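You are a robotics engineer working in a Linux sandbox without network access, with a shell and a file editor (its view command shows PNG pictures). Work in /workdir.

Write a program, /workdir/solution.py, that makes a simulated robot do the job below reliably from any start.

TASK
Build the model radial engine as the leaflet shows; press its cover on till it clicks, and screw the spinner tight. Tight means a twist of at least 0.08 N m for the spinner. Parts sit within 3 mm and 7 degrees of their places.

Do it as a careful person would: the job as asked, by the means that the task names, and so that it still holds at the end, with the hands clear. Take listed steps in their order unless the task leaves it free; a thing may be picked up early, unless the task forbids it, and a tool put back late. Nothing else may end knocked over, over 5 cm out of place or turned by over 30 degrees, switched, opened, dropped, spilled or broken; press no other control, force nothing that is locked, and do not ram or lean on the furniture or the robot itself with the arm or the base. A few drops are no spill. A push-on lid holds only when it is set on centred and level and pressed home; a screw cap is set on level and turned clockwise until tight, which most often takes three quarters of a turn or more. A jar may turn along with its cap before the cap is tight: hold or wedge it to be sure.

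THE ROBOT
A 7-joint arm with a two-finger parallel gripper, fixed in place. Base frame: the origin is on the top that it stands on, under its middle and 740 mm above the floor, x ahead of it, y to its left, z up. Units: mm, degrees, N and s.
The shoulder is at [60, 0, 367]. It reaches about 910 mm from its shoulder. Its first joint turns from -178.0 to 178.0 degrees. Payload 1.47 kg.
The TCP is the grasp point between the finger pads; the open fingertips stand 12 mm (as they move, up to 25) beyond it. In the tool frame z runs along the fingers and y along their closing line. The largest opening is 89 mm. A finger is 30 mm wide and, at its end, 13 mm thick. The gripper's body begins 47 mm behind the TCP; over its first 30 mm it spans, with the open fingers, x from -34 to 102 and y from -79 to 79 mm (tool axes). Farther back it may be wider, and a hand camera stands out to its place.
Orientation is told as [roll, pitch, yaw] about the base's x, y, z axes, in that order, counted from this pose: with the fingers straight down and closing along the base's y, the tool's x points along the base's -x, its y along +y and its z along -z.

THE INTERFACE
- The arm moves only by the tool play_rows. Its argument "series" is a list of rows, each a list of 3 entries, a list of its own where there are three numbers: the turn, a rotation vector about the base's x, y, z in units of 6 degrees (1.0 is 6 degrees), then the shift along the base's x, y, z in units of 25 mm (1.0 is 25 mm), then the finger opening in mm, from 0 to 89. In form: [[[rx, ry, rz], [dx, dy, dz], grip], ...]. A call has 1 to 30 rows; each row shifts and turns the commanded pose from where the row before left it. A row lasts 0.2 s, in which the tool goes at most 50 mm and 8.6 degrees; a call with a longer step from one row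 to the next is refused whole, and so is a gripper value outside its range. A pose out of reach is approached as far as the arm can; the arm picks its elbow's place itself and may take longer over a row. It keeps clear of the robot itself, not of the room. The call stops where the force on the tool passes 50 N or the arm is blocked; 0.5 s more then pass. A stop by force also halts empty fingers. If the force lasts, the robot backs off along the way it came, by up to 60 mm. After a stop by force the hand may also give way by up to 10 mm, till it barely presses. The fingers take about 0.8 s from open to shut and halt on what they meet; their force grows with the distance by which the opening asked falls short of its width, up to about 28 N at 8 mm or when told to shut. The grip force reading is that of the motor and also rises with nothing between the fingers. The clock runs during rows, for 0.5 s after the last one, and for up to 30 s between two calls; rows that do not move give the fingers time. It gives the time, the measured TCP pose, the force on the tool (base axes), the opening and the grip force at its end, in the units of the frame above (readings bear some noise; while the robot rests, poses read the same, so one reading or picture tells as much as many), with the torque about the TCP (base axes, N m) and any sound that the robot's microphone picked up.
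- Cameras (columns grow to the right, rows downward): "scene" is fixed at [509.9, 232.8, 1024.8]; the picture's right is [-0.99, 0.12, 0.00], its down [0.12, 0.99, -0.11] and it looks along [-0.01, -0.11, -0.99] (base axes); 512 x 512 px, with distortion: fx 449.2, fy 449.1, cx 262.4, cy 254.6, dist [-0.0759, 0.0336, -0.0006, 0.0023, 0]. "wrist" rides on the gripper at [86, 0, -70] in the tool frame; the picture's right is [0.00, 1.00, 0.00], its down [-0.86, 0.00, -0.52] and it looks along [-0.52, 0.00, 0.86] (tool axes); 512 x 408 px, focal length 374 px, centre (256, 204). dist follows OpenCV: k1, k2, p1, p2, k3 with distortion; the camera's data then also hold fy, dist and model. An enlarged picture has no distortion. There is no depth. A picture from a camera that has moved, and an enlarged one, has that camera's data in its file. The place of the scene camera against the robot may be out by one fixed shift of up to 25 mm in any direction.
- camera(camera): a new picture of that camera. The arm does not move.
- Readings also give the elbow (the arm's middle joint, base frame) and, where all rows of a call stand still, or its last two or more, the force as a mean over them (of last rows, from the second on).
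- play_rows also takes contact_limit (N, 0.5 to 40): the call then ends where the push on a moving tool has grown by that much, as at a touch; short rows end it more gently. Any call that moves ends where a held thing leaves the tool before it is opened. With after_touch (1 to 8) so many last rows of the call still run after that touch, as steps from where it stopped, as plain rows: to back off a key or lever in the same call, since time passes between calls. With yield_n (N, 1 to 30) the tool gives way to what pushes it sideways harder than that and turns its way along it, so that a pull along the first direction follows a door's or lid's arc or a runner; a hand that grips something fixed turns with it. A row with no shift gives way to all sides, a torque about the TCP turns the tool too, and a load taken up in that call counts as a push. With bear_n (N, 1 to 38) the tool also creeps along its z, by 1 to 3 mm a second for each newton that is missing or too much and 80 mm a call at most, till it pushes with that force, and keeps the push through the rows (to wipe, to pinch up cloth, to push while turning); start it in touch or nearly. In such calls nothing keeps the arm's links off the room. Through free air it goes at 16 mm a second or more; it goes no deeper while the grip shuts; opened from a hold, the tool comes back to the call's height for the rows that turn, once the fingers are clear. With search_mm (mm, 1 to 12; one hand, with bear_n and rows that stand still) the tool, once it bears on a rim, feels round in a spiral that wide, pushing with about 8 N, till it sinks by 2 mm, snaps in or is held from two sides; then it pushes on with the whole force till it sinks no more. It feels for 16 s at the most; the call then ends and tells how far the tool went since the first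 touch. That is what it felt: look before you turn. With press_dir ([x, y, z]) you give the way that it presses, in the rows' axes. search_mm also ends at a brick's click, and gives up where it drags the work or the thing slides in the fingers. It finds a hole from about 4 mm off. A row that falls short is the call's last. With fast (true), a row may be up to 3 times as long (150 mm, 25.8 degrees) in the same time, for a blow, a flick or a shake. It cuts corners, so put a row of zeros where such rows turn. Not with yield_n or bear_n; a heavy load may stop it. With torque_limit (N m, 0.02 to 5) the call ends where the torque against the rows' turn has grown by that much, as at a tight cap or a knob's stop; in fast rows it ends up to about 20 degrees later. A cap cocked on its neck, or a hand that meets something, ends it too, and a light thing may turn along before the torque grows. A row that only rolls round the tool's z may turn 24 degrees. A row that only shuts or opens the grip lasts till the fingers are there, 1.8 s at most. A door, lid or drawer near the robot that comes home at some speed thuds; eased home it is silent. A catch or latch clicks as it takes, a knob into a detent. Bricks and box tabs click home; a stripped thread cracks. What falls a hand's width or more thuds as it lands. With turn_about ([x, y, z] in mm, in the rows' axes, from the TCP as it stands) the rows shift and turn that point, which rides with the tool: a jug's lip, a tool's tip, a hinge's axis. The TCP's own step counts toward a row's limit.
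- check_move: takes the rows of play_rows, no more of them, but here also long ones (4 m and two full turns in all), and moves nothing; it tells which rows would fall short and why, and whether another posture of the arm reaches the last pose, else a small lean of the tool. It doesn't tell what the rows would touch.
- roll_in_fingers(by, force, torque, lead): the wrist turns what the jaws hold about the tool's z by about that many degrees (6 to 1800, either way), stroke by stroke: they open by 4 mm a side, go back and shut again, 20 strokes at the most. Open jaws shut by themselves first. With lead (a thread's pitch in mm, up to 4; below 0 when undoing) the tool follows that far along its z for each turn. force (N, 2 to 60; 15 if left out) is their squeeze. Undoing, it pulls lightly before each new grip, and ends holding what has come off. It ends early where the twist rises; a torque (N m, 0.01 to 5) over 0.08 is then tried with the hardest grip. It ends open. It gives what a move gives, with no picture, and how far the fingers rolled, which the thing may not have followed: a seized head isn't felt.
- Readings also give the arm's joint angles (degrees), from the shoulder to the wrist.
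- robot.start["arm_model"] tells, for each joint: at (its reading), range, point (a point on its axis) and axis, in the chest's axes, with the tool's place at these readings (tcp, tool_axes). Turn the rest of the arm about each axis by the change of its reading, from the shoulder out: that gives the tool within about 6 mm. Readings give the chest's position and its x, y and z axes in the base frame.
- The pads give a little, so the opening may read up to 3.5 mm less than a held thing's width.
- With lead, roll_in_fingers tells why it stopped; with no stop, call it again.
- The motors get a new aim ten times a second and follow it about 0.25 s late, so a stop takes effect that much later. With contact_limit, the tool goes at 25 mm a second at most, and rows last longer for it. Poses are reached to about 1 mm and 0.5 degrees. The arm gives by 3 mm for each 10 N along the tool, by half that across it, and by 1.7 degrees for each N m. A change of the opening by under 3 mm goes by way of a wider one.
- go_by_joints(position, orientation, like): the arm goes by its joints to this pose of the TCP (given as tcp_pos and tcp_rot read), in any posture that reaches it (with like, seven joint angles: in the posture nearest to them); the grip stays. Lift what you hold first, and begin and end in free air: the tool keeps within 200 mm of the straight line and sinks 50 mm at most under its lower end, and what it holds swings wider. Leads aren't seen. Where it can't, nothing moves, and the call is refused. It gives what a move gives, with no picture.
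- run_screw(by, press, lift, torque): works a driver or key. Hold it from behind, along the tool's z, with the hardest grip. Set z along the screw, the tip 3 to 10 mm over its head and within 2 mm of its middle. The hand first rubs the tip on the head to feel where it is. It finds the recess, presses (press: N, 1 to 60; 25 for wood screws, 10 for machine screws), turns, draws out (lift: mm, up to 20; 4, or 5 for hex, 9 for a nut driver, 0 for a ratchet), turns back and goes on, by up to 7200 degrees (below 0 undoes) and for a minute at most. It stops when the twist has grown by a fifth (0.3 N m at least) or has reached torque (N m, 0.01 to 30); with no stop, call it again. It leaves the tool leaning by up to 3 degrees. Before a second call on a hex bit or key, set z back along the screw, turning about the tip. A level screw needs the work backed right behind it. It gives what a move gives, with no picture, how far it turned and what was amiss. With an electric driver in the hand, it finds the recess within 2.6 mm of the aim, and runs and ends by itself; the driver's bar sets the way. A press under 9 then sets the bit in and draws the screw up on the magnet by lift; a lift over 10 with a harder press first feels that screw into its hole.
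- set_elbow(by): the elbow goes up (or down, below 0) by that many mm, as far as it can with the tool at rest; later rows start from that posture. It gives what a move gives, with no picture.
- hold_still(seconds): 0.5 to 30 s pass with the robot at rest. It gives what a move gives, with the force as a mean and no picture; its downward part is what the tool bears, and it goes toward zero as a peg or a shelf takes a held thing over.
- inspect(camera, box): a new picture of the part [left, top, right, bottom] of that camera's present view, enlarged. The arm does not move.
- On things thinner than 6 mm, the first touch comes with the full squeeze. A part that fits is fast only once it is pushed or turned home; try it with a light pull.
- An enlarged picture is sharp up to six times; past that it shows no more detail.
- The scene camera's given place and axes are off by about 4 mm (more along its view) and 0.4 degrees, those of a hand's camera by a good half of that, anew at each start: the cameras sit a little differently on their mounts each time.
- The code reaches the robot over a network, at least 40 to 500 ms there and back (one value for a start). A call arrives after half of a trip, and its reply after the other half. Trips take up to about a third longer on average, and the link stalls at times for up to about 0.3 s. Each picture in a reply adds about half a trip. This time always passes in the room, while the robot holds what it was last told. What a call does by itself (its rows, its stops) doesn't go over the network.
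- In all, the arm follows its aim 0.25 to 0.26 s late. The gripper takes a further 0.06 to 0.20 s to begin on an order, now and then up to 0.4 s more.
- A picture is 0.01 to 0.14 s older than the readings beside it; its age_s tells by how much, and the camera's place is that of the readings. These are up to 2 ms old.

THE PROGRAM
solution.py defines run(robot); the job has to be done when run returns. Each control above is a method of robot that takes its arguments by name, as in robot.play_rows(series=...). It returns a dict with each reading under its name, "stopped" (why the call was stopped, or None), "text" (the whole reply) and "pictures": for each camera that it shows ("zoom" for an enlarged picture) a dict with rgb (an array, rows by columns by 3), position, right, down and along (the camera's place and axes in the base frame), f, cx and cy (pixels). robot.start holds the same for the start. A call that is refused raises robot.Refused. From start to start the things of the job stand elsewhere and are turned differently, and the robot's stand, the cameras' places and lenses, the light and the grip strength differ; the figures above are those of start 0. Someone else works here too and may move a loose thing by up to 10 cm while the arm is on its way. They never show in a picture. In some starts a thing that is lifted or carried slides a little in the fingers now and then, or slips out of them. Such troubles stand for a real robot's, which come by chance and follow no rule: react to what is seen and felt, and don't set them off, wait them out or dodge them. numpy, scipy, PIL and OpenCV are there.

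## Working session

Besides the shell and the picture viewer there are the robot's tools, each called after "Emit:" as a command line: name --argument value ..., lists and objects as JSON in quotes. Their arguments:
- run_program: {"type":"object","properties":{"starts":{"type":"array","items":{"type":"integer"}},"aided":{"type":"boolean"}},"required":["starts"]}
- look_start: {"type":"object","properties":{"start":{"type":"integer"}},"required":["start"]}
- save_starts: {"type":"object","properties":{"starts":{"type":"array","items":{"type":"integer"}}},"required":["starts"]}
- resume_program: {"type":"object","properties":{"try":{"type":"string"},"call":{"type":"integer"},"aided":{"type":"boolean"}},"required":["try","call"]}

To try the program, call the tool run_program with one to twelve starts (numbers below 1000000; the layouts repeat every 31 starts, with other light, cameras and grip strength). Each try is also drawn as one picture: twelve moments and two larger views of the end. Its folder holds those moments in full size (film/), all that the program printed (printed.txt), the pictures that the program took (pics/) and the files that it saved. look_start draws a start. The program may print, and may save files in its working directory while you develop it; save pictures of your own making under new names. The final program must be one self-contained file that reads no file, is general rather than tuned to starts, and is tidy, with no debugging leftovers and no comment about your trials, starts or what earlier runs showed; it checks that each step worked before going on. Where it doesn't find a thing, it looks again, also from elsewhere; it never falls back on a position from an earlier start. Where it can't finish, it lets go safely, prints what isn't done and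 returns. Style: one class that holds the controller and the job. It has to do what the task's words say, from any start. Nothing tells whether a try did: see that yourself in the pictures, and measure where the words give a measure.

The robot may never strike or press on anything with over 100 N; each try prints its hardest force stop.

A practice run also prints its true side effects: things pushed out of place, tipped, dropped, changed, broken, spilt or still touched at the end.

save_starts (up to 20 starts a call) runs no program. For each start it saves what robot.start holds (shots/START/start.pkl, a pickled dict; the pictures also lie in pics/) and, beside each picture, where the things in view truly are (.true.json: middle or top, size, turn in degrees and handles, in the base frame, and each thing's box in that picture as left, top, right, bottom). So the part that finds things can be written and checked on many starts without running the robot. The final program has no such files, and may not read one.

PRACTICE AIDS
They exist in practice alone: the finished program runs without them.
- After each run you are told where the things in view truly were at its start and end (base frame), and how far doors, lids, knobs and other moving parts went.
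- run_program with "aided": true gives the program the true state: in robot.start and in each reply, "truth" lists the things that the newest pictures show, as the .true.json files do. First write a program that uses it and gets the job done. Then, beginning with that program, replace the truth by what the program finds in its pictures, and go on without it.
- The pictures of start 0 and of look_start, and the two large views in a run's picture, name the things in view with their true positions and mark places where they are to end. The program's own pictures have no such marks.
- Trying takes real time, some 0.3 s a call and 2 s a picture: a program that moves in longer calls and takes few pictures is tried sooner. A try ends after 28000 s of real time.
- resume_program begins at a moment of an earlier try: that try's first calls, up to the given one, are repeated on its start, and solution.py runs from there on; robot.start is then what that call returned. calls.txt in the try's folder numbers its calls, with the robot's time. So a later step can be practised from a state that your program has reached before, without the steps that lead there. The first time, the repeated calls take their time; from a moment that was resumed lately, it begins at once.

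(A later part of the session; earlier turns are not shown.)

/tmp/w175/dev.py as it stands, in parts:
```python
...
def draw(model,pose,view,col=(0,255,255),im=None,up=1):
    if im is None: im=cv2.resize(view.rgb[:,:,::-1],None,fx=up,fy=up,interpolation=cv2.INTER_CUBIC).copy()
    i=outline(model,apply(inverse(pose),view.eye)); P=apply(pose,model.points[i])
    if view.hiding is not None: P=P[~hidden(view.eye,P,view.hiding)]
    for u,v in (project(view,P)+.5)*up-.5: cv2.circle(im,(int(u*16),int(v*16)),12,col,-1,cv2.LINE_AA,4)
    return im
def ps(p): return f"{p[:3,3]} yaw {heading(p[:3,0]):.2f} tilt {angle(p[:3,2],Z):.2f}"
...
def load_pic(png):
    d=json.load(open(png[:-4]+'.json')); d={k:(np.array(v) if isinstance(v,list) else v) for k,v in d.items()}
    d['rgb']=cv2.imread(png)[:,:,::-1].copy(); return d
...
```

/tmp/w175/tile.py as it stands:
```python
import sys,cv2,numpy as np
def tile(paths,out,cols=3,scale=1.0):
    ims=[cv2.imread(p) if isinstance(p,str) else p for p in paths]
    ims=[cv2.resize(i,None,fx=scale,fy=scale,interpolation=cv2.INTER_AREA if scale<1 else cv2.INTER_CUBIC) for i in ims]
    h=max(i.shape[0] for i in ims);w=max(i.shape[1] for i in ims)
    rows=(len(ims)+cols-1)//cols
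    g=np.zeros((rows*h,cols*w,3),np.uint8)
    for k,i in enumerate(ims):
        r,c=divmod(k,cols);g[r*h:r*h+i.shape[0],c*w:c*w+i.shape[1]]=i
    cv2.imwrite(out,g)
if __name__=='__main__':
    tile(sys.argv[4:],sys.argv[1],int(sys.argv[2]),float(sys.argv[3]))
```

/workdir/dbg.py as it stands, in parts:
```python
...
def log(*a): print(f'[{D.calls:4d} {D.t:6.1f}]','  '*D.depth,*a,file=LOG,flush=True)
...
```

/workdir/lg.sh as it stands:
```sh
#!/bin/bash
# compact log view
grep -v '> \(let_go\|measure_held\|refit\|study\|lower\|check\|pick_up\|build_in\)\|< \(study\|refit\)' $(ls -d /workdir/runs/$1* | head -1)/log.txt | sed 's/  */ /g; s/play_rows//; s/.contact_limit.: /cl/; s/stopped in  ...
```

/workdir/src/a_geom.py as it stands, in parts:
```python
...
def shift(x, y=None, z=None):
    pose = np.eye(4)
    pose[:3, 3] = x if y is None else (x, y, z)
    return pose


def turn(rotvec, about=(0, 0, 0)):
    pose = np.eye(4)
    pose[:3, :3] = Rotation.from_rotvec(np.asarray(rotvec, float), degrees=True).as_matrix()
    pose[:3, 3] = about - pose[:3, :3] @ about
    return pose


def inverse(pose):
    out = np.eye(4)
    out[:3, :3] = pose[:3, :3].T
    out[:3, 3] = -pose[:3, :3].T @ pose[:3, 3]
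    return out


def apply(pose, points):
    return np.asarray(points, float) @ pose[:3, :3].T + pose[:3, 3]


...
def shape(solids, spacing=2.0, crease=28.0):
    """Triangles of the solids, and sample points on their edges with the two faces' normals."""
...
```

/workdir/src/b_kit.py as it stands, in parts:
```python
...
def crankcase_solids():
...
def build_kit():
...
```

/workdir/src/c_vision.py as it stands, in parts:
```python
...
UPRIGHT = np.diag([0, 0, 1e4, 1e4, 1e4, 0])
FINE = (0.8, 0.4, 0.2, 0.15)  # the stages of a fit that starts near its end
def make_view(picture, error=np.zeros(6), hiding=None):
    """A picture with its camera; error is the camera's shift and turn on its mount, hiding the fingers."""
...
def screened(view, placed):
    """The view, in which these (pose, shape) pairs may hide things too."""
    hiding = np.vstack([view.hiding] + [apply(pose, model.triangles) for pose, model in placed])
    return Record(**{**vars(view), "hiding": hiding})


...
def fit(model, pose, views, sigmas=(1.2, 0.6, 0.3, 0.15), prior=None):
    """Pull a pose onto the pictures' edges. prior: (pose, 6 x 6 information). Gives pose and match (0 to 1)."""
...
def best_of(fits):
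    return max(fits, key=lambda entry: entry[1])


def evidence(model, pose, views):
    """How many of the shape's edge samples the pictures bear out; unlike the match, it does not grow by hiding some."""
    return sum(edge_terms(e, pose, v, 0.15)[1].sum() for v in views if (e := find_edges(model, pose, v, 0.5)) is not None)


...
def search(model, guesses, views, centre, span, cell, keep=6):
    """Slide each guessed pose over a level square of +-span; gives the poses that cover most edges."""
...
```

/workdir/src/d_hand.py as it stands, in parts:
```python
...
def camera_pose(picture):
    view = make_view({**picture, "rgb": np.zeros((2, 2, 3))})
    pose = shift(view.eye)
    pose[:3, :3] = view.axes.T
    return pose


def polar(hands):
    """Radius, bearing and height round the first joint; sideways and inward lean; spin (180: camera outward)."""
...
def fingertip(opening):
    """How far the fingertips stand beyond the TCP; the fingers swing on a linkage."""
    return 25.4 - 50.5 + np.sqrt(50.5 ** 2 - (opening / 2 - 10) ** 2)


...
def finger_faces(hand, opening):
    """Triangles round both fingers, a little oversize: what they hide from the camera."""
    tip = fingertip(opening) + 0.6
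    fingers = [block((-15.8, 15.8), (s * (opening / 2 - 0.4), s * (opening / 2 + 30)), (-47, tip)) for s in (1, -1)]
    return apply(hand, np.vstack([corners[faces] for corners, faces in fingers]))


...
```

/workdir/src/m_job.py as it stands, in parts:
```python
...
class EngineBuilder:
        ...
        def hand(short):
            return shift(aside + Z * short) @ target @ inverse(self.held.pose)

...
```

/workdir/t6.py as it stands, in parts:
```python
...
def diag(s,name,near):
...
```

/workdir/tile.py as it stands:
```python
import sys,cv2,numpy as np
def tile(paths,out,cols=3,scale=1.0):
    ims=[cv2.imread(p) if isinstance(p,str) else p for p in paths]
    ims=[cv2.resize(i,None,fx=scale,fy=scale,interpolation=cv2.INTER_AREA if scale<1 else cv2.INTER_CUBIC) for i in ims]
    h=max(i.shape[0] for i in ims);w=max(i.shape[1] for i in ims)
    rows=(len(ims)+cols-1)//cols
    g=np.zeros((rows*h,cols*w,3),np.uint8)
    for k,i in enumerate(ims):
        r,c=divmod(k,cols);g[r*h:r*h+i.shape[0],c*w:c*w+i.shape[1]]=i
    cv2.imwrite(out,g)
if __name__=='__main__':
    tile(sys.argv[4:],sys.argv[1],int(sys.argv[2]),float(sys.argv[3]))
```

```bash
cd /workdir && cat > /tmp/x.py <<'E'
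from dev import *
kit=build_kit(); r='runs/044_start195/'
st=pickle.load(open(r+'state0037.pkl','rb'))['s']; err=st['camera_error']; eng=st['engine']
ring=kit['exhaust ring']; case=shape(crankcase_solids(),2.5)
ims=[]
for n in ('067','068'):
    p=load_pic(r+f'pics/{n}_zoom.png'); v0=make_view(p); 
    cam=camera_pose(p); hand=cam@inverse(st['mount']); print('hand',ps(hand),polar(hand))
    v=make_view(p,err,finger_faces(hand,14))
    # expected
    exp=shift(470,170,hand[2,3]-25.6)@turn(Z*0)
    best=[]
    for pitch in range(-50,31,4):
      for dx in (-6,0,6):
        piv=apply(hand,Z*(fingertip(14)-5))
        g=shift(dx,0,0)@turn(Y*pitch,piv)@exp
        q,m=fit(ring.model,g,[v],(2.5,1.5)+FINE); best.append((evidence(ring.model,q,[v]),m,q))
    best.sort(key=lambda e:-e[0])
    for e,m,q in best[:4]: print(round(e),round(m,2),ps(q),q[:3,0])
    im=draw(ring.model,best[0][2],v,up=2)
    ims.append(draw(case,shift(-60,8,0)@eng,v,(255,0,255),im,2))
cv2.imwrite('/tmp/a.png',np.hstack(ims))
E
cp /tmp/x.py x.py; python3 x.py
```

```text
hand [535.72 170.19 100.54] yaw 0.60 tilt 169.76 [505.25  19.68 100.54   3.19   9.73 160.93]
65 0.24 [509.62 175.43  37.68] yaw -5.15 tilt 48.50 [ 0.66 -0.06  0.75]
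63 0.24 [509.62 175.57  37.68] yaw -5.36 tilt 48.48 [ 0.66 -0.06  0.75]
63 0.23 [510.36 176.66  38.34] yaw -6.77 tilt 48.34 [ 0.66 -0.08  0.75]
59 0.24 [493.54 177.34  26.68] yaw -10.13 tilt 52.54 [ 0.61 -0.11  0.79]
hand [535.62 170.29 100.54] yaw 0.66 tilt 169.76 [505.19  19.7  100.54   3.18   9.73 160.97]
71 0.24 [517.18 173.13  45.6 ] yaw -1.64 tilt 48.54 [ 0.66 -0.02  0.75]
68 0.25 [512.22 174.52  40.35] yaw -3.41 tilt 48.20 [ 0.67 -0.04  0.75]
67 0.21 [519.61 175.84  46.95] yaw -5.96 tilt 47.69 [ 0.67 -0.07  0.74]
58 0.22 [504.57 178.79  36.07] yaw -9.66 tilt 51.05 [ 0.63 -0.11  0.77]
```

View /tmp/a.png

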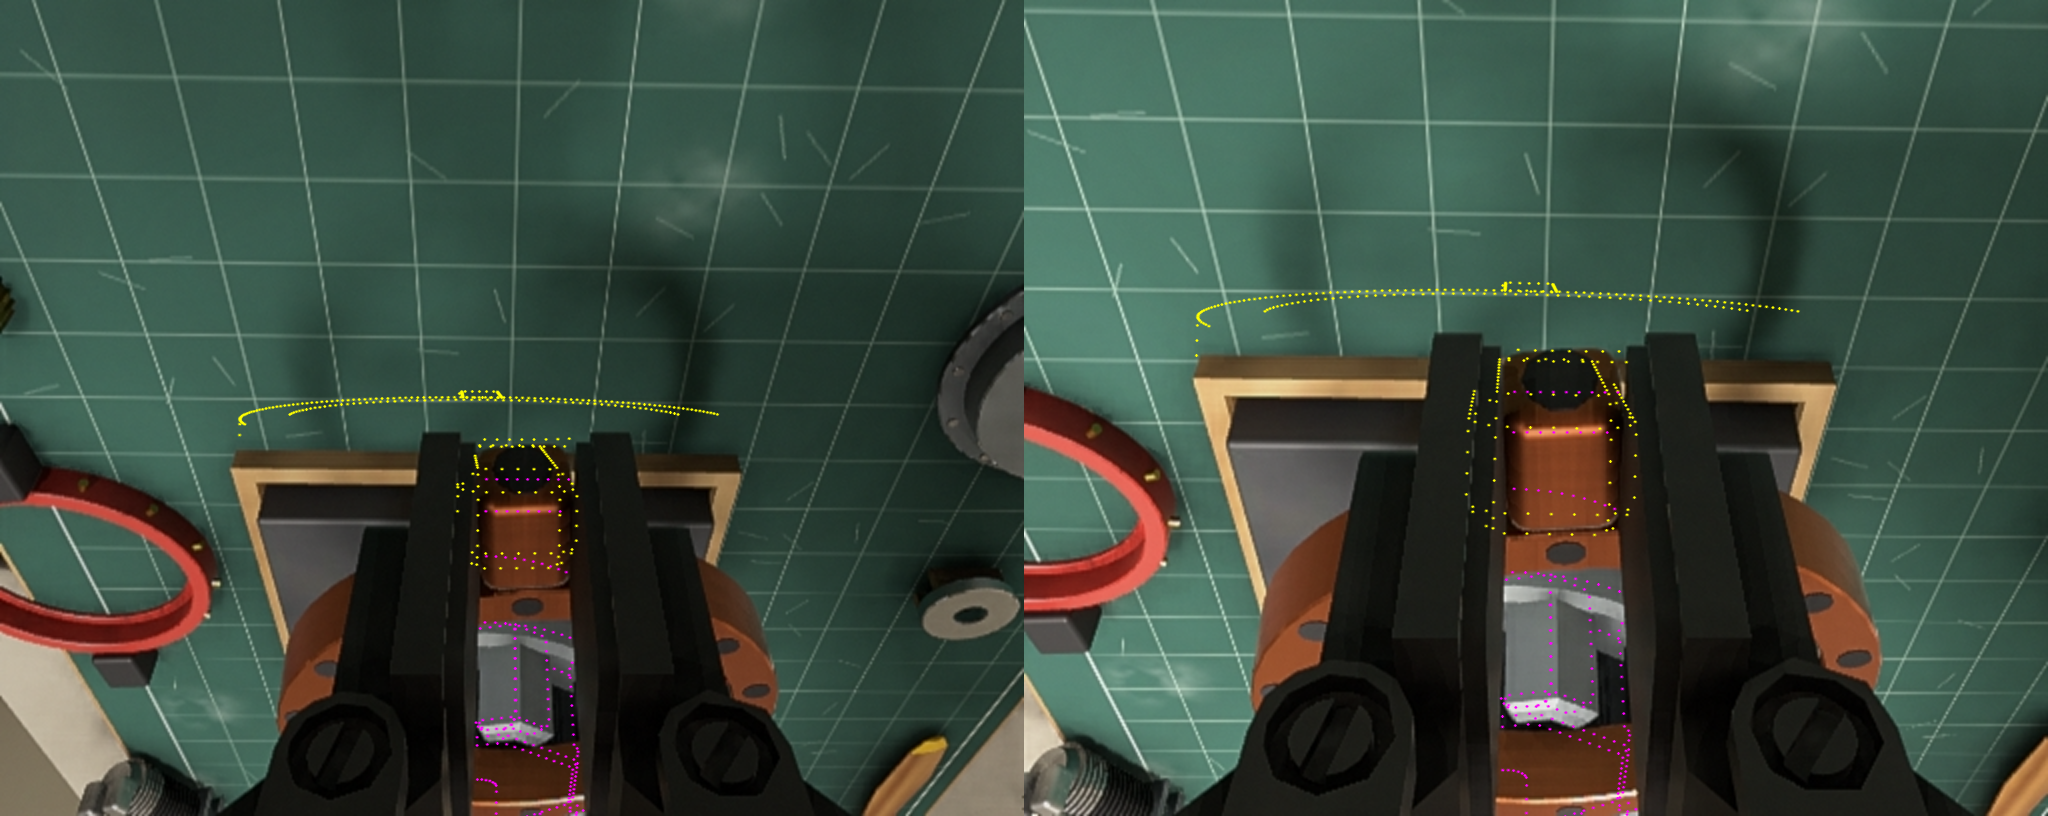

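```bash
cd /workdir && cat > x.py <<'E'
from dev import *
kit=build_kit(); r='runs/044_start195/'
st=pickle.load(open(r+'state0037.pkl','rb'))['s']; err=st['camera_error']; eng=st['engine']
ring=kit['exhaust ring']; case=shape(crankcase_solids(),2.5)
ims=[]
for n in ('067','068'):
    p=load_pic(r+f'pics/{n}_zoom.png'); v0=make_view(p); 
    cam=camera_pose(p); hand=cam@inverse(st['mount'])
    v=make_view(p,err,finger_faces(hand,14))
    exp=shift(470,170,hand[2,3]-25.6)@turn(Z*0)
    best=[]
    for pitch in range(-20,21,4):
      for dx in (0,4,8,12):
       for dz in (0,-3,-6):
        piv=apply(hand,Z*(fingertip(14)-5))
        g=shift(dx,0,dz)@turn(Y*pitch,piv)@exp
        q,m=fit(ring.model,g,[v],(1.2,)+FINE,(g,np.diag([.05,3,.05,3,.05,1]))); best.append((evidence(ring.model,q,[v]),m,q))
    best.sort(key=lambda e:-e[0])
    for e,m,q in best[:4]: print(round(e),round(m,2),ps(q),q[:3,0],'far tip',apply(q,(-68,0,6)))
    im=draw(ring.model,best[0][2],v,up=2)
    qs=search(case,[shift(-60,8,0)@eng@turn(Z*y) for y in range(-4,5)],[v],apply(shift(-60,8,0)@eng,Z*20),15,1.0)
    q,m=best_of(fit(case,q,[screened(v,[(best[0][2],ring.model)])],prior=(q,UPRIGHT)) for q in qs); print('case',ps(q),m)
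    ims.append(draw(case,q,v,(255,0,255),im,2))
cv2.imwrite('/tmp/a.png',np.hstack(ims))
E
python3 x.py; sed -n 1,200p src/d_hand.py
```

```text
44 0.29 [472.01 170.    66.13] yaw 0.01 tilt 3.15 [1.   0.   0.05] far tip [403.78 169.97  68.39]
44 0.31 [471.46 169.92  66.54] yaw 0.10 tilt 2.47 [1.   0.   0.04] far tip [403.26 169.78  69.61]
42 0.37 [471.47 169.91  68.35] yaw 0.09 tilt 0.94 [1.   0.   0.02] far tip [403.39 169.79  73.26]
42 0.36 [472.21 169.93  68.76] yaw 0.08 tilt 1.14 [1.   0.   0.02] far tip [404.1  169.82  73.42]
case [419.67 180.1    9.99] yaw -94.47 tilt 0.00 0.24813548292057383
41 0.27 [472.82 169.97  67.27] yaw 0.12 tilt 2.85 [1.   0.   0.05] far tip [404.6  169.8   69.88]
41 0.28 [471.87 169.97  66.77] yaw 0.14 tilt 2.64 [1.   0.   0.05] far tip [403.67 169.77  69.64]
41 0.28 [473.3  169.98  67.52] yaw 0.11 tilt 2.94 [1.   0.   0.05] far tip [405.08 169.83  70.04]
40 0.34 [471.11 169.98  68.08] yaw 0.11 tilt 0.92 [1.   0.   0.02] far tip [403.03 169.84  72.99]
case [415.25 176.87   9.99] yaw -89.45 tilt 0.00 0.23993595774128754
# ---------------------------------------------------------------- the arm, the hand and the room they need

SHOULDER = np.array([60.0, 0.0, 367.0])
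FINGERS_DOWN = np.diag([-1.0, 1.0, -1.0, 1.0])
STAND_X, STAND_Y, STAND_Z, PEDESTAL = (-127.0, 157.0), (-127.0, 227.0), (53.0, 107.0), 138.0
STAND = shape([block(STAND_X, STAND_Y, STAND_Z), rod(0 * Z, STAND_Z[0] * Z, PEDESTAL - 12, 24)], 50.0)
ELBOW_RADIUS, ELBOW_SWING, FOLDED = 75.0, 275.0, 172.0  # an arm that is folded further may swing its elbow out
FULL_OPENING, RELEASE, LIFT = 89.0, 5.0, 14.0


def pose_of(position, orientation):
    pose = shift(position)
    pose[:3, :3] = Rotation.from_euler("xyz", orientation, degrees=True).as_matrix()
    return pose @ FINGERS_DOWN


def camera_pose(picture):
    view = make_view({**picture, "rgb": np.zeros((2, 2, 3))})
    pose = shift(view.eye)
    pose[:3, :3] = view.axes.T
    return pose


def polar(hands):
    """Radius, bearing and height round the first joint; sideways and inward lean; spin (180: camera outward)."""
    offset, x, z = hands[..., :3, 3] - SHOULDER, hands[..., :3, 0], hands[..., :3, 2]
    bearing = np.arctan2(offset[..., 1], offset[..., 0])
    lean, way = np.degrees(np.arccos(np.clip(-z[..., 2], -1, 1))), np.arctan2(z[..., 1], z[..., 0]) - bearing
    back = -x - (z - Z) * x[..., 2:] / np.maximum(1 - z[..., 2:], 1e-6)
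    spin = np.degrees(np.arctan2(back[..., 1], back[..., 0]) - bearing) % 360
    return np.stack([np.hypot(offset[..., 0], offset[..., 1]), np.degrees(bearing), hands[..., 2, 3],
                     lean * np.sin(way), -lean * np.cos(way), spin], -1)


def from_polar(q):
    place = SHOULDER * (1, 1, 0) + level(q[1]) * q[0] + Z * q[2]
    return shift(place) @ turn(Z * q[1]) @ turn((q[3], q[4], 0)) @ turn(Z * q[5]) @ FINGERS_DOWN


def wrist_of(hands):
    """The wrist's centre, which lies off the tool's axis in the plane of the arm."""
    z = hands[..., :3, 2]
    flange = hands[..., :3, 3] - 247 * z
    return flange - 76 * unit(np.cross(z, np.cross(Z, flange - SHOULDER)))


def unfolding(hands):
    """How near the wrist comes to the shoulder, in these poses or on the way up from them."""
    return np.linalg.norm(np.maximum(wrist_of(hands) - SHOULDER, (-np.inf, -np.inf, 0)), axis=-1)


def strain(hands):
    """How awkward poses are for the arm; infinite where they are out of reach."""
    _, bearing, _, sideways, inward, spin = np.moveaxis(polar(hands), -1, 0)
    wrist = wrist_of(hands) - SHOULDER
    stretch = np.linalg.norm(wrist, axis=-1)
    ahead = wrist[..., 0] * np.cos(np.radians(bearing)) + wrist[..., 1] * np.sin(np.radians(bearing))
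    spare = 168 - abs(spin - 180) - abs(sideways) * np.interp(stretch, (200, 450), (1.6, 0.4))
    cost = (np.maximum(np.maximum(stretch - 590, 210 - stretch), 0) / 25 + np.maximum(40 - spare, 0) / 25
            + abs(spin - 180) / 400 + (sideways / 20) ** 2 + (inward / 45) ** 2)
    return np.where((140 < stretch) & (stretch < 642) & (ahead > 90) & (spare > 0) & (abs(sideways) < 48), cost, np.inf)


def resembles(hands, others, tolerance):
    """Which of the poses are about the same as one of the others."""
    marks = spread(np.reshape(others, (-1, 4, 4)), 50 * np.eye(3))
    return (np.abs(spread(hands, 50 * np.eye(3))[..., None, :, :] - marks).max((-1, -2)) < tolerance).any(-1)


def arm_of(start):
    """The arm's joint axes and its hand in the base frame, at known readings of the joints."""
    model, chest = start["arm_model"], np.array(start["chest position"])
    hand = shift(chest + model["tcp"])
    hand[:3, :3] = np.array(model["tool_axes"]).T
    return Record(at=np.array(model["at"]), points=chest + model["point"], axes=unit(model["axis"]), hand=hand)


def elbow_path(arm, joints, hands):
    """Where the elbow and the bend of the forearm go while the hand follows the poses with the least motion of the joints."""
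    turns, path = np.array(joints) - arm.at, []
    for hand in np.repeat(hands, 2, axis=0):
        links = np.array(list(itertools.accumulate(map(turn, arm.axes * turns[:, None], arm.points), np.matmul)))
        points, axes = spread(links, arm.points[:, None])[:, 0], np.einsum("nij,nj->ni", links[:, :3, :3], arm.axes)
        now = links[-1] @ arm.hand
        jacobian = np.vstack([np.cross(axes, now[:3, 3] - points).T / 1000, axes.T])
        miss = np.r_[np.degrees((hand - now)[:3, 3] / 1000), rotvec_between(now, hand)]
        turns = turns + jacobian.T @ np.linalg.solve(jacobian @ jacobian.T + 1e-5 * np.eye(6), miss)
        path += [points[3], points[4] - 342.5 * axes[4]]


def fingertip(opening):
    """How far the fingertips stand beyond the TCP; the fingers swing on a linkage."""
    return 25.4 - 50.5 + np.sqrt(50.5 ** 2 - (opening / 2 - 10) ** 2)


def skin(xs, ys, zs, spacing):
    """Points on the faces of a box."""
    axes = [np.linspace(a, b, int(abs(b - a) / spacing) + 2) for a, b in (xs, ys, zs)]
    grid = np.stack(np.meshgrid(*axes, indexing="ij"), -1)
    outer = np.ones(grid.shape[:3], bool)
    outer[1:-1, 1:-1, 1:-1] = False
    return grid[outer]


@functools.lru_cache(maxsize=None)
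def hand_points(width, opening):
    """The room that the hand takes while it shuts from opening to width, in the tool's frame; fingertips first."""
    tip = max(fingertip(width), fingertip(opening))
    half = np.vstack([skin((-15, 15), (width / 2 + 1, opening / 2 + 13), (tip - 9, tip), 4),
                      skin((-15, 15), (width / 2 + 1, opening / 2 + 14), (tip - 38, tip - 14), 7),
                      skin((-15, 15), (width / 2, opening / 2 + 34), (tip - 44, tip - 40), 7),
                      skin((-15, 15), (opening / 2, opening / 2 + 42), (-50, tip - 46), 8),
                      skin((-9, 9), (50, 81), (-90, -45), 9), skin((-29, 29), (0, 52), (-55, -47), 8),
                      skin((-36, 36), (0, 52), (-150, -77), 16), skin((-57, -32), (0, 25), (-120, -80), 9),
                      skin((36, 80), (0, 7), (-125, -88), 9),
                      apply(shift(86, 0, -70) @ turn(Y * -31), skin((-19, 15), (0, 17), (-28, 2), 7))])
    half = half[np.argsort(-half[:, 2], kind="stable")]
    rings = [level(a) * r + Z * z for a in range(0, 360, 30) for r, z in ((52, -165), (45, -200), (45, -240), (45, -290))]
    return np.vstack([np.stack([half, half * (1, -1, 1)], 1).reshape(-1, 3), rings]).astype(np.float32)


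def finger_faces(hand, opening):
    """Triangles round both fingers, a little oversize: what they hide from the camera."""
    tip = fingertip(opening) + 0.6
    fingers = [block((-15.8, 15.8), (s * (opening / 2 - 0.4), s * (opening / 2 + 30)), (-47, tip)) for s in (1, -1)]
    return apply(hand, np.vstack([corners[faces] for corners, faces in fingers]))


def height_map(placed):
    """The heights of some (pose, shape) pairs, in cells of 1 mm round the base."""
    heights = np.zeros((2000, 2000), np.float32)
    triangles = np.vstack([apply(pose, model.triangles) for pose, model in placed])
    triangles = triangles[np.cross(triangles[:, 1] - triangles[:, 0], triangles[:, 2] - triangles[:, 0])[:, 2] > 0.01]
    for corners in triangles[np.argsort(triangles[:, :, 2].max(1))]:
        cv2.fillConvexPoly(heights, np.rint((corners[:, :2] + 1000) * 8).astype(np.int32), float(corners[:, 2].max()), shift=3)
    return heights


def widened(heights, by):
    return cv2.dilate(heights, cv2.getStructuringElement(cv2.MORPH_ELLIPSE, (2 * by + 1,) * 2))


def height_under(heights, points):
    cells = np.clip(points[..., :2] + 1000.5, 0, 1999).astype(np.int32)
    return heights[cells[..., 1], cells[..., 0]]


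def clearance(heights, points, overhang=False):
    """The least height of the points over the map and the robot's stand, whose plate overhangs its foot."""
    x, y, z = np.moveaxis(points, -1, 0)
    stand = (x > STAND_X[0]) & (x < STAND_X[1]) & (y > STAND_Y[0]) & (y < STAND_Y[1])
    if overhang:
        stand &= (z > STAND_Z[0] + np.maximum(x + 4 - STAND_X[1], 0)) | (x * x + y * y < PEDESTAL ** 2)
    return np.min(z - np.maximum(height_under(heights, points), stand * np.float32(STAND_Z[1])), axis=-1)


def spread(poses, points):
    """The points as each of the poses carries them."""
    poses = np.asarray(poses, np.float32)
    return np.asarray(points, np.float32) @ np.swapaxes(poses[..., :3, :3], -1, -2) + poses[..., None, :3, 3]


def hand_clearance(heights, hands, points, overhang=False):
    """The clearance of the points that the hand carries and of the wrist's underside, for each pose."""
    underside = np.array([level(a) * r - Z * d for a in range(0, 360, 30) for r, d in ((25, 62), (50, 55), (75, 30))])
    wrist = wrist_of(hands)[..., None, :] + underside
    return np.minimum(clearance(heights, spread(hands, points), overhang), clearance(heights, wrist))


def line(start, end, step, turn_step=7.0):
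    """Poses along the straight way from start (left out) to end."""
    spin = rotvec_between(start, end)
    count = int(max(distance(start[:3, 3], end[:3, 3]) / step, np.linalg.norm(spin) / turn_step)) + 1
    return [nudged(start, np.r_[end[:3, 3] - start[:3, 3], spin] * (k + 1) / count) for k in range(count)]
```

View /tmp/a.png

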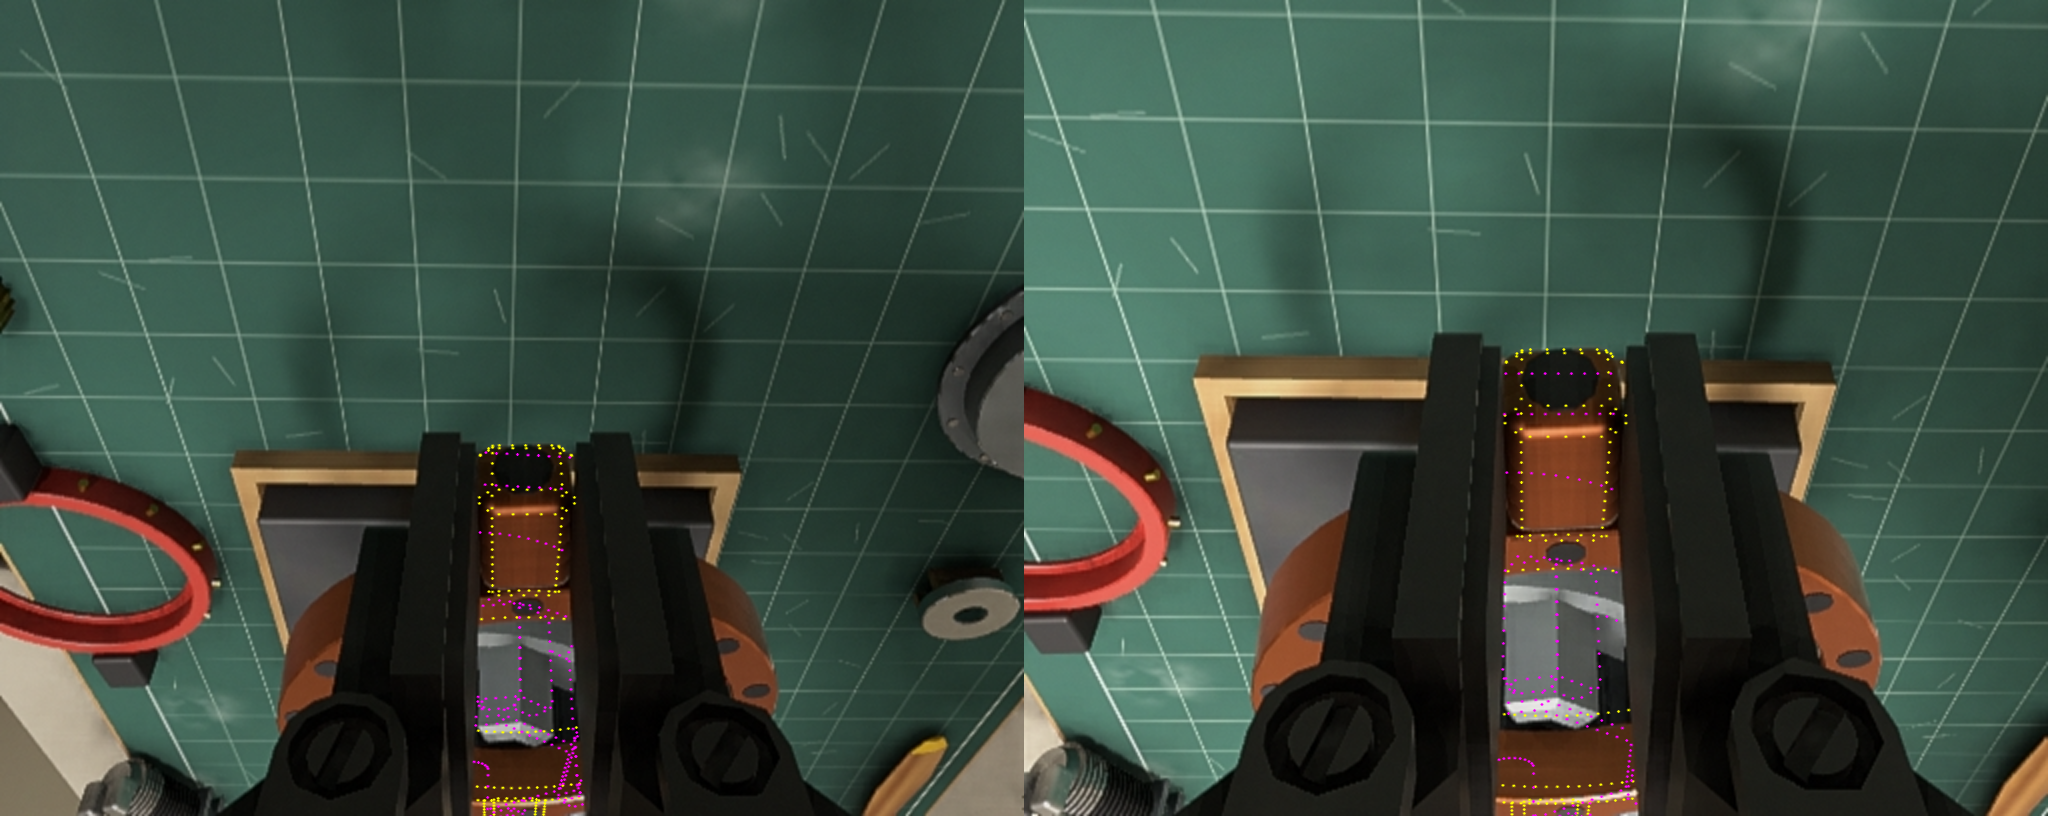

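```bash
cd /workdir && grep -H -B1 "NOTE slid" runs/0[34]*/log.txt | grep hfit | sed 's/runs.//; s/.log.txt-/ /' | sed 's/  */ /g' | cut -c1-150 | head -60; cat > x.py <<'E'
import glob,re,collections,numpy as np
R=collections.defaultdict(list);H=collections.defaultdict(list);R2=collections.defaultdict(list)
for f in sorted(glob.glob('runs/04[0-4]_*/log.txt')+glob.glob('runs/03[5-9]_*/log.txt')):
    if '195' in f: continue
    cur=None
    for l in open(f):
        m=re.search(r'> fetch (.*)',l)
        if m: cur=m.group(1).strip()
        m=re.search(r'fit refit_engine (\d).* m ([\d.]+)',l)
        if m: (R if m.group(1)=='1' else R2)[cur].append((float(m.group(2)),f[5:18],l[1:5]))
        m=re.search(r'hfit \[.*\] \[.*\] ([\d.]+) \[',l)
        if m: H[cur].append((float(m.group(1)),f[5:18],l[1:5]))
for T in (R,R2,H):
    print()
    for k,v in T.items():
        v.sort(); print(k,len(v),np.percentile([a[0] for a in v],[0,2,10,50]).round(2),v[:2])
E
python3 x.py
```

```text
exhaust ring 29 [0.35 0.37 0.38 0.43] [(0.35, '040_start62/l', ' 198'), (0.38, '041_start161/', '  54')]
cylinder 172 [0.29 0.33 0.39 0.47] [(0.29, '041_start165/', ' 282'), (0.31, '041_start167/', ' 389')]
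cover 21 [0.38 0.38 0.4  0.46] [(0.38, '041_start162/', ' 388'), (0.38, '041_start168/', ' 368')]
ignition ring 21 [0.31 0.31 0.34 0.4 ] [(0.31, '044_start161/', ' 441'), (0.31, '044_start190/', ' 456')]
small gear 61 [0.26 0.28 0.35 0.41] [(0.26, '041_start168/', ' 447'), (0.27, '044_start161/', ' 508')]
large gear 20 [0.33 0.35 0.38 0.42] [(0.33, '044_start161/', ' 572'), (0.37, '041_start165/', ' 504')]
housing 20 [0.41 0.41 0.44 0.5 ] [(0.41, '044_start161/', ' 607'), (0.42, '041_start166/', ' 599')]
propeller 31 [0.31 0.36 0.41 0.52] [(0.31, '041_start164/', ' 585'), (0.4, '044_start161/', ' 637')]
hub plate 21 [0.34 0.36 0.41 0.43] [(0.34, '041_start158/', ' 624'), (0.39, '041_start164/', ' 641')]
spinner 19 [0.33 0.33 0.34 0.43] [(0.33, '041_start158/', ' 658'), (0.33, '044_start165/', ' 687')]
None 30 [0.49 0.5  0.5  0.51] [(0.49, '043_start191/', ' 121'), (0.5, '042_start191/', ' 115')]

None 35 [0.33 0.34 0.36 0.41] [(0.33, '039_start62/l', '  25'), (0.34, '040_start62/l', '  25')]
exhaust ring 30 [0.28 0.3  0.35 0.38] [(0.28, '040_start62/l', ' 211'), (0.31, '039_start62/l', '  94')]
cylinder 181 [0.27 0.28 0.31 0.36] [(0.27, '041_start162/', ' 368'), (0.27, '044_start199/', ' 391')]
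cover 64 [0.12 0.13 0.14 0.17] [(0.12, '041_start158/', ' 375'), (0.13, '044_start188/', ' 429')]
ignition ring 20 [0.3  0.31 0.33 0.37] [(0.3, '044_start199/', ' 459'), (0.33, '041_start158/', ' 406')]
small gear 60 [0.35 0.36 0.38 0.43] [(0.35, '044_start189/', ' 487'), (0.36, '041_start168/', ' 524')]
large gear 20 [0.33 0.33 0.34 0.4 ] [(0.33, '041_start168/', ' 572'), (0.33, '044_start199/', ' 592')]
housing 25 [0.18 0.18 0.19 0.24] [(0.18, '041_start158/', ' 575'), (0.19, '041_start158/', ' 575')]
propeller 21 [0.23 0.23 0.25 0.31] [(0.23, '041_start158/', ' 607'), (0.24, '041_start168/', ' 635')]
hub plate 19 [0.26 0.26 0.27 0.33] [(0.26, '041_start158/', ' 641'), (0.26, '041_start168/', ' 667')]
spinner 23 [0.19 0.19 0.2  0.25] [(0.19, '041_start158/', ' 683'), (0.19, '041_start158/', ' 683')]

None 46 [0.42 0.42 0.48 0.56] [(0.42, '040_start62/l', ' 135'), (0.42, '040_start62/l', ' 177')]
exhaust ring 32 [0.2  0.22 0.3  0.52] [(0.2, '040_start62/l', ' 197'), (0.23, '040_start62/l', ' 227')]
cylinder 217 [0.15 0.2  0.24 0.31] [(0.15, '044_start189/', ' 285'), (0.17, '044_start193/', ' 368')]
cover 21 [0.39 0.39 0.42 0.48] [(0.39, '044_start161/', ' 381'), (0.39, '044_start199/', ' 407')]
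ignition ring 28 [0.15 0.16 0.23 0.42] [(0.15, '044_start190/', ' 428'), (0.16, '044_start170/', ' 433')]
small gear 64 [0.07 0.09 0.17 0.37] [(0.07, '041_start164/', ' 490'), (0.09, '041_start159/', ' 440')]
large gear 20 [0.19 0.25 0.37 0.45] [(0.19, '041_start167/', ' 665'), (0.35, '044_start188/', ' 599')]
housing 20 [0.37 0.37 0.39 0.52] [(0.37, '041_start159/', ' 592'), (0.38, '044_start194/', ' 554')]
propeller 32 [0.23 0.26 0.43 0.52] [(0.23, '044_start165/', ' 598'), (0.28, '041_start157/', ' 726')]
hub plate 21 [0.38 0.38 0.4  0.46] [(0.38, '044_start161/', ' 699'), (0.39, '044_start190/', ' 681')]
spinner 19 [0.42 0.43 0.46 0.53] [(0.42, '041_start168/', ' 683'), (0.46, '041_start158/', ' 657')]
```

```bash
cd /workdir && python3 an.py 044 14 2>&1 | cut -c1-220 | grep -v "start195" | head -120
```

```text
044_start161 stages 4 postures 6 Fmax 8.8 739 spinner
     670 hub plate: pick_up ('the fingers missed the hub plate') w 36.5 [427.3, 84.1, 46.2]
044_start165 stages 3 postures 3 Fmax 7.0 690 spinner
     500 locate large gear [399.54 310.14 7.05] yaw 7.5 tilt 46.6 m 0.32 off [-0.12 0.62 0.57] sunk -0.43 gre
     562 propeller: NOTE no more plans_for propeller [174.35 68.53 10.22] yaw 89.4 tilt 0.7 t0.3
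     562 propeller: NOTE no more skewed_plans propeller [174.35 68.53 10.22] yaw 89.4 tilt 0.7 t0.6
     564 propeller: > push propeller 
     575 propeller: NOTE no more plans_for propeller [182.85 68.29 10.06] yaw 84.6 tilt 0.3 t0.2
     575 propeller: NOTE no more skewed_plans propeller [182.85 68.29 10.06] yaw 84.6 tilt 0.3 t1.2
     577 propeller: > push propeller 
     588 propeller: NOTE no more plans_for propeller [192.66 63.14 10.08] yaw 84.7 tilt 0.4 t0.5
044_start170 stages 4 postures 4 Fmax 9.5 722 spinner
     48 exhaust ring: pick_up ('the fingers met something at the exhaust ring') w 25.0 [670.6, 80.7, 47.2]
     433 ignition ring: NOTE slid measure_held True
044_start188 stages 6 postures 4 Fmax 7.6 88 cylinder
     219 locate cylinder [163.9 122.77 7.22] yaw 163.6 tilt 24.8 m 0.24 off [-0.27 0.32 1.74] sunk -0.27 gree
     429 cover: fit refit_engine 2 d [ 0.38 -0.11 -0. ] [ 0. -0. -0.2] m 0.13
     429 cover: fit refit_engine 2 d [-0.14 0.03 -0. ] [ 0. -0. -0.25] m 0.14
     429 cover: fit refit_engine 2 d [-0.29 -0.48 0. ] [ 0. -0. 0.02] m 0.13
     742 spinner: short 4.5
044_start189 stages 1 postures 5 Fmax 9.4 190 cylinder
     275 locate cylinder [167.17 81.78 9.65] yaw -34.0 tilt 19.0 m 0.23 off [ 1.43 0.79 -1.62] sunk -0.62 gre
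     275 cylinder: NOTE no more plans_for cylinder [167.17 81.78 9.65] yaw -34.0 tilt 19.0 t0.8
     359 cover: fit refit_engine 2 d [-0.03 -0.09 -0. ] [-0. -0. -1.22] m 0.16
044_start190 stages 4 postures 5 Fmax 7.4 192 cylinder
     342 cylinder: short 1.6
     353 cylinder: SEAT [ 0.55 -0.32 1.91] yaw 0.6 tilt 0.5 [0.34] True 0
     426 ignition ring: short 6.6
     428 ignition ring: NOTE slid measure_held True
     428 ignition ring: build_in ('the ignition ring has slid in the fingers') w 75.1 [466.9, 267.3, 104.5]
     429 ignition ring: > put_down
     432 ignition ring: NOTE slid measure_held True
044_start193 stages 4 postures 4 Fmax 10.4 344 cylinder
     130 cylinder: pick_up ('the cylinder is not where it was') w 31.0 [328.0, 187.0, 96.8]
     300 cylinder: NOTE no more plans_for cylinder [154.13 75.91 0.11] yaw 78.5 tilt 0.2 t1.8
     355 cylinder: NOTE no more plans_for cylinder [154.13 75.91 0.11] yaw 78.5 tilt 0.2 t0.7
     576 locate large gear [602.5 236.06 -0.18] yaw -0.0 tilt 1.4 m 0.32 off [-0.52 0.27 -0.33] sunk 0.41 gre
044_start194 stages 1 postures 5 Fmax 10.6 656 spinner
     124 cylinder: short 1.7
     441 small gear: set_posture Refused('it found no way there; nothing moved') w 88.8 [491.4, 154.4, 339.4]
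     441 small gear: check_seat Refused('it found no way there; nothing moved') w 88.8 [491.4, 154.4, 339.4]
     441 small gear: build_in Refused('it found no way there; nothing moved') w 88.8 [491.4, 154.4, 339.4]
     462 small gear: NOTE lumps small gear [array([ -5., -19., 71.])] [2305, 2452]
     468 small gear: NOTE stranded [ 0.14 -0.47 0.77] yaw -4.3 tilt 1.1 [0.39] True 1.0
     474 locate small gear [612.11 302.45 10.33] yaw 3.7 tilt 0.8 m 0.31 off [-0.81 -0.99 0.43] sunk -0.23 gr
     54 exhaust ring: fit refit_engine 1 d [-0.15 -0.08 0. ] [-0. -0. -0.22] m 0.05
     56 exhaust ring: short 38.2
     57 exhaust ring: measure_held ('the exhaust ring is not in the fingers') w 3.0 [536.7, 170.4, 99.3]
     57 exhaust ring: build_in ('the exhaust ring is not in the fingers') w 3.0 [536.7, 170.4, 99.3]
     76 exhaust ring: fit refit_engine 2 d [ 0.32 -0.61 0. ] [ 0. -0. 0.59] m 0.08
     76 exhaust ring: fit refit_engine 2 d [ 0.69 -0.04 -0. ] [ 0. -0. -0.23] m 0.08
     76 exhaust ring: fit refit_engine 2 d [ 0.19 0.42 -0. ] [-0. 0. 0.06] m 0.08
     76 exhaust ring: NOTE lumps exhaust ring [array([-12., -7., 48.])] [110069, 119309]
     82 exhaust ring: NOTE stranded [-8.38 -7.56 19.41] yaw -4.4 tilt 31.3 [0.58] False 1.0
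     86 exhaust ring: pick_up ("the arm was stopped (stopped in row 7: the force on the tool changed by as much as was asked; the co
     108 exhaust ring: fit refit_engine 2 d [-0.3 0.2 -0. ] [-0. -0. -0.06] m 0.08
     108 exhaust ring: fit refit_engine 2 d [ 0.47 0.24 -0. ] [-0. -0. -0.37] m 0.08
     108 exhaust ring: fit refit_engine 2 d [ 0.66 0.24 -0. ] [-0. -0. 1.38] m 0.08
     108 exhaust ring: NOTE lumps exhaust ring [array([-12., -7., 48.])] [111713, 123340]
044_start197 stages 1 postures 2 Fmax 7.0 624 spinner
     303 cylinder: short 1.6
044_start199 stages 5 postures 4 Fmax 9.6 718 spinner
     53 exhaust ring: NOTE slid measure_held True
     74 locate cylinder [430.31 310.28 13.42] yaw 74.0 tilt 90.8 m 0.16 off [-20.66 13.4 -7.39] sunk 4.26 gr
     74 cylinder: NOTE tumbled cylinder [428.03 308.58 24.43] yaw -103.9 tilt 122.0 m 0.31 off [-21.71 9.44 -1.85] sun
     134 cylinder: NOTE slid measure_held True
     426 cover: fit refit_engine 2 d [ 0.52 -0.22 -0. ] [0. 0. 0.39] m 0.16
     426 cover: fit refit_engine 2 d [ 0.52 -0.21 -0. ] [0. 0. 0.41] m 0.16
     426 cover: fit refit_engine 2 d [ 0.64 -0.39 0. ] [-0. -0. -0.08] m 0.14
     448 ignition ring: short 1.6
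```

```bash
cd /workdir && for f in runs/03[0-9]*/log.txt runs/04[0-4]*/log.txt; do awk -v f=$f '/> fetch/{c=$0; sub(/.*fetch /,"",c)} /NOTE slid/{s=1; next} s&&/hfit/{print substr(f,6,13), c, $0; s=0}' $f; done | sed 's/  */ /g' | cut -c1-150 | head -70; ./lg.sh 044_start194 200 | awk -F'[][ ]+' '$2>=430 && $2<=445'; ./lg.sh 044_start161 200 | awk -F'[][ ]+' '$2>=660 && $2<=672';  ./lg.sh 044_start170 200 | awk -F'[][ ]+' '$2>=43 && $2<=50'
```

```text
030_start103/ exhaust ring [ 46 120.8] hfit [ 1. 0.24 -0.04] [-0.02 0.03 -1.17] 0.27
030_start108/ ignition ring [ 365 582.3] hfit [0.41 0.03 0.27] [-0.2 -0.06 0.31] 0.14
040_start62/l exhaust ring [ 197 349.6] hfit [-0.32 0.5 -4.08] [0.15 3.39 0.21] 0.2 [62, 166]
041_start156/ ignition ring [ 393 743.9] hfit [-1.77 0.22 -1.99] [ 0.56 -11.04 0.68] 0.24 [96, 207]
041_start161/ cylinder [ 210 386.3] hfit [ 1.26 -0.55 0.13] [-3.4 -6.45 -0.44] 0.18 [81, 95, 85, 110, 71, 66]
041_start164/ cylinder [ 310 593.1] hfit [-0.34 0.75 -2.8 ] [-0.38 -2.35 -0.02] 0.27 [154, 214]
041_start167/ exhaust ring [ 53 105.6] hfit [-0.83 -0.86 2.34] [-1.52 0.46 -0.08] 0.32 [100, 178]
041_start167/ ignition ring [ 462 947.0] hfit [-0.16 0.42 -2.68] [-0.42 1.68 0.33] 0.38 [242, 374]
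044_start170/ ignition ring [ 433 839.2] hfit [-2.35 -0.97 0.48] [-0.8 0.12 0.27] 0.16 [69, 228]
044_start190/ ignition ring [ 428 761.3] hfit [2.33 0.81 0.71] [ 2.34 -5.24 -0.33] 0.15 [101, 162, 124, 134, 133, 117, 127, 121]
044_start190/ ignition ring [ 432 768.4] hfit [-1.49 -1.16 0.28] [ 4.14 -3.74 -1.48] 0.22 [156, 325, 182, 187, 198, 183, 184, 185]
044_start199/ exhaust ring [ 53 96.0] hfit [-0.3 0.15 -3.46] [0.18 2.05 0.22] 0.27 [91, 215]
044_start199/ cylinder [ 134 272.3] hfit [-0.68 1.07 0.08] [5.15 1.2 0.09] 0.25 [117, 125, 99, 118, 136, 99]
[430 710.9]  13 {cl6} | STOP13 p [455.2, 179.1, 107.7] F [-0.1, -0.1, -0.5] w 13.9 
[431 712.1]  3 {} | p [455.4, 178.7, 107.3] F [-0.4, 1.0, 4.9] w 13.9 mean force: [0.11, 0.6, 4.99]
[431 712.1] < lower_onto 0.5978590902600871
[438 718.1] > set_posture 
[441 720.9] !! set_posture Refused('it found no way there; nothing moved') w 88.8 [491.4, 154.4, 339.4]
[441 720.9] !! check_seat Refused('it found no way there; nothing moved') w 88.8 [491.4, 154.4, 339.4]
[441 720.9] !! build_in Refused('it found no way there; nothing moved') w 88.8 [491.4, 154.4, 339.4]
[441 720.9] > recover
[441 720.9] > survey
[441 720.9] > set_posture 
[444 725.9] go_by_joints 0 | p [361.3, 195.8, 340.0] F [-0.2, 0.1, 0.0] w 88.8 
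[660 1222.1] go_by_joints 0 | p [433.2, 86.4, 339.7] F [0.1, 0.6, 0.0] w 88.9 
[663 1225.0] locate hub plate [426.89 85.35 17.1] yaw 15.9 tilt 1.0 m 0.57 off [0.09 0.7 0.23] sunk -6.88 green 0.0
[663 1225.0] plan plan hub plate seat cost 0.6 (0.6) w25.8 o11 [376. 13. 43. 1. -1. 213.] [422. 31. 136. -0. -0. 179.] tcp [0. 0. 26.1] t1.0
[666 1229.2] fit go_in 1 d [0.04 -0.18 -0.02] [0.15 0.01 0.01] m 0.63
[666 1229.2] fit go_in 3 d [0.06 -0.08 0.06] [0.26 -0.34 0.01] m 0.56
[669 1240.5]  2 {} | p [427.5, 84.3, 46.1] F [-1.5, 0.8, 5.4] w 15.2 mean force: [-0.62, 0.71, 4.98]
[670 1242.4]  2 {} | p [427.3, 84.1, 46.2] F [0.0, 1.3, -0.2] w 36.5 mean force: [-0.24, -0.04, 0.07]
[670 1242.4] !! pick_up RuntimeError('the fingers missed the hub plate') w 36.5 [427.3, 84.1, 46.2]
[670 1242.4] > recover
[671 1245.0] > survey
[43 80.2] locate exhaust ring [732.41 83.42 9.98] yaw 3.0 tilt 0.0 m 0.64 off [-0.5 0.5 0.81] sunk 0.03 green 0.0
[43 80.2] plan plan exhaust ring seat cost 0.4 (0.3) w14.0 o11 [615. 7. 37. -0. 0. 175.] [432. 23. 53. -0. 0. 157.] tcp [63. 0. 27.] t0.4
[46 84.7] fit go_in 1 d [-0.19 -0.04 0.03] [-0.13 -0.08 -0.03] m 0.72
[46 84.7] fit go_in 3 d [-0.03 -0.01 0.05] [-0.08 0.07 -0.01] m 0.65
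[48 89.3]  8 {cl6} | STOP5 p [670.6, 80.7, 47.2] F [-0.1, -0.9, 0.2] w 25.0 
[48 89.3] !! pick_up RuntimeError('the fingers met something at the exhaust ring') w 25.0 [670.6, 80.7, 47.2]
[48 89.3] > recover
[49 91.7] > survey
```

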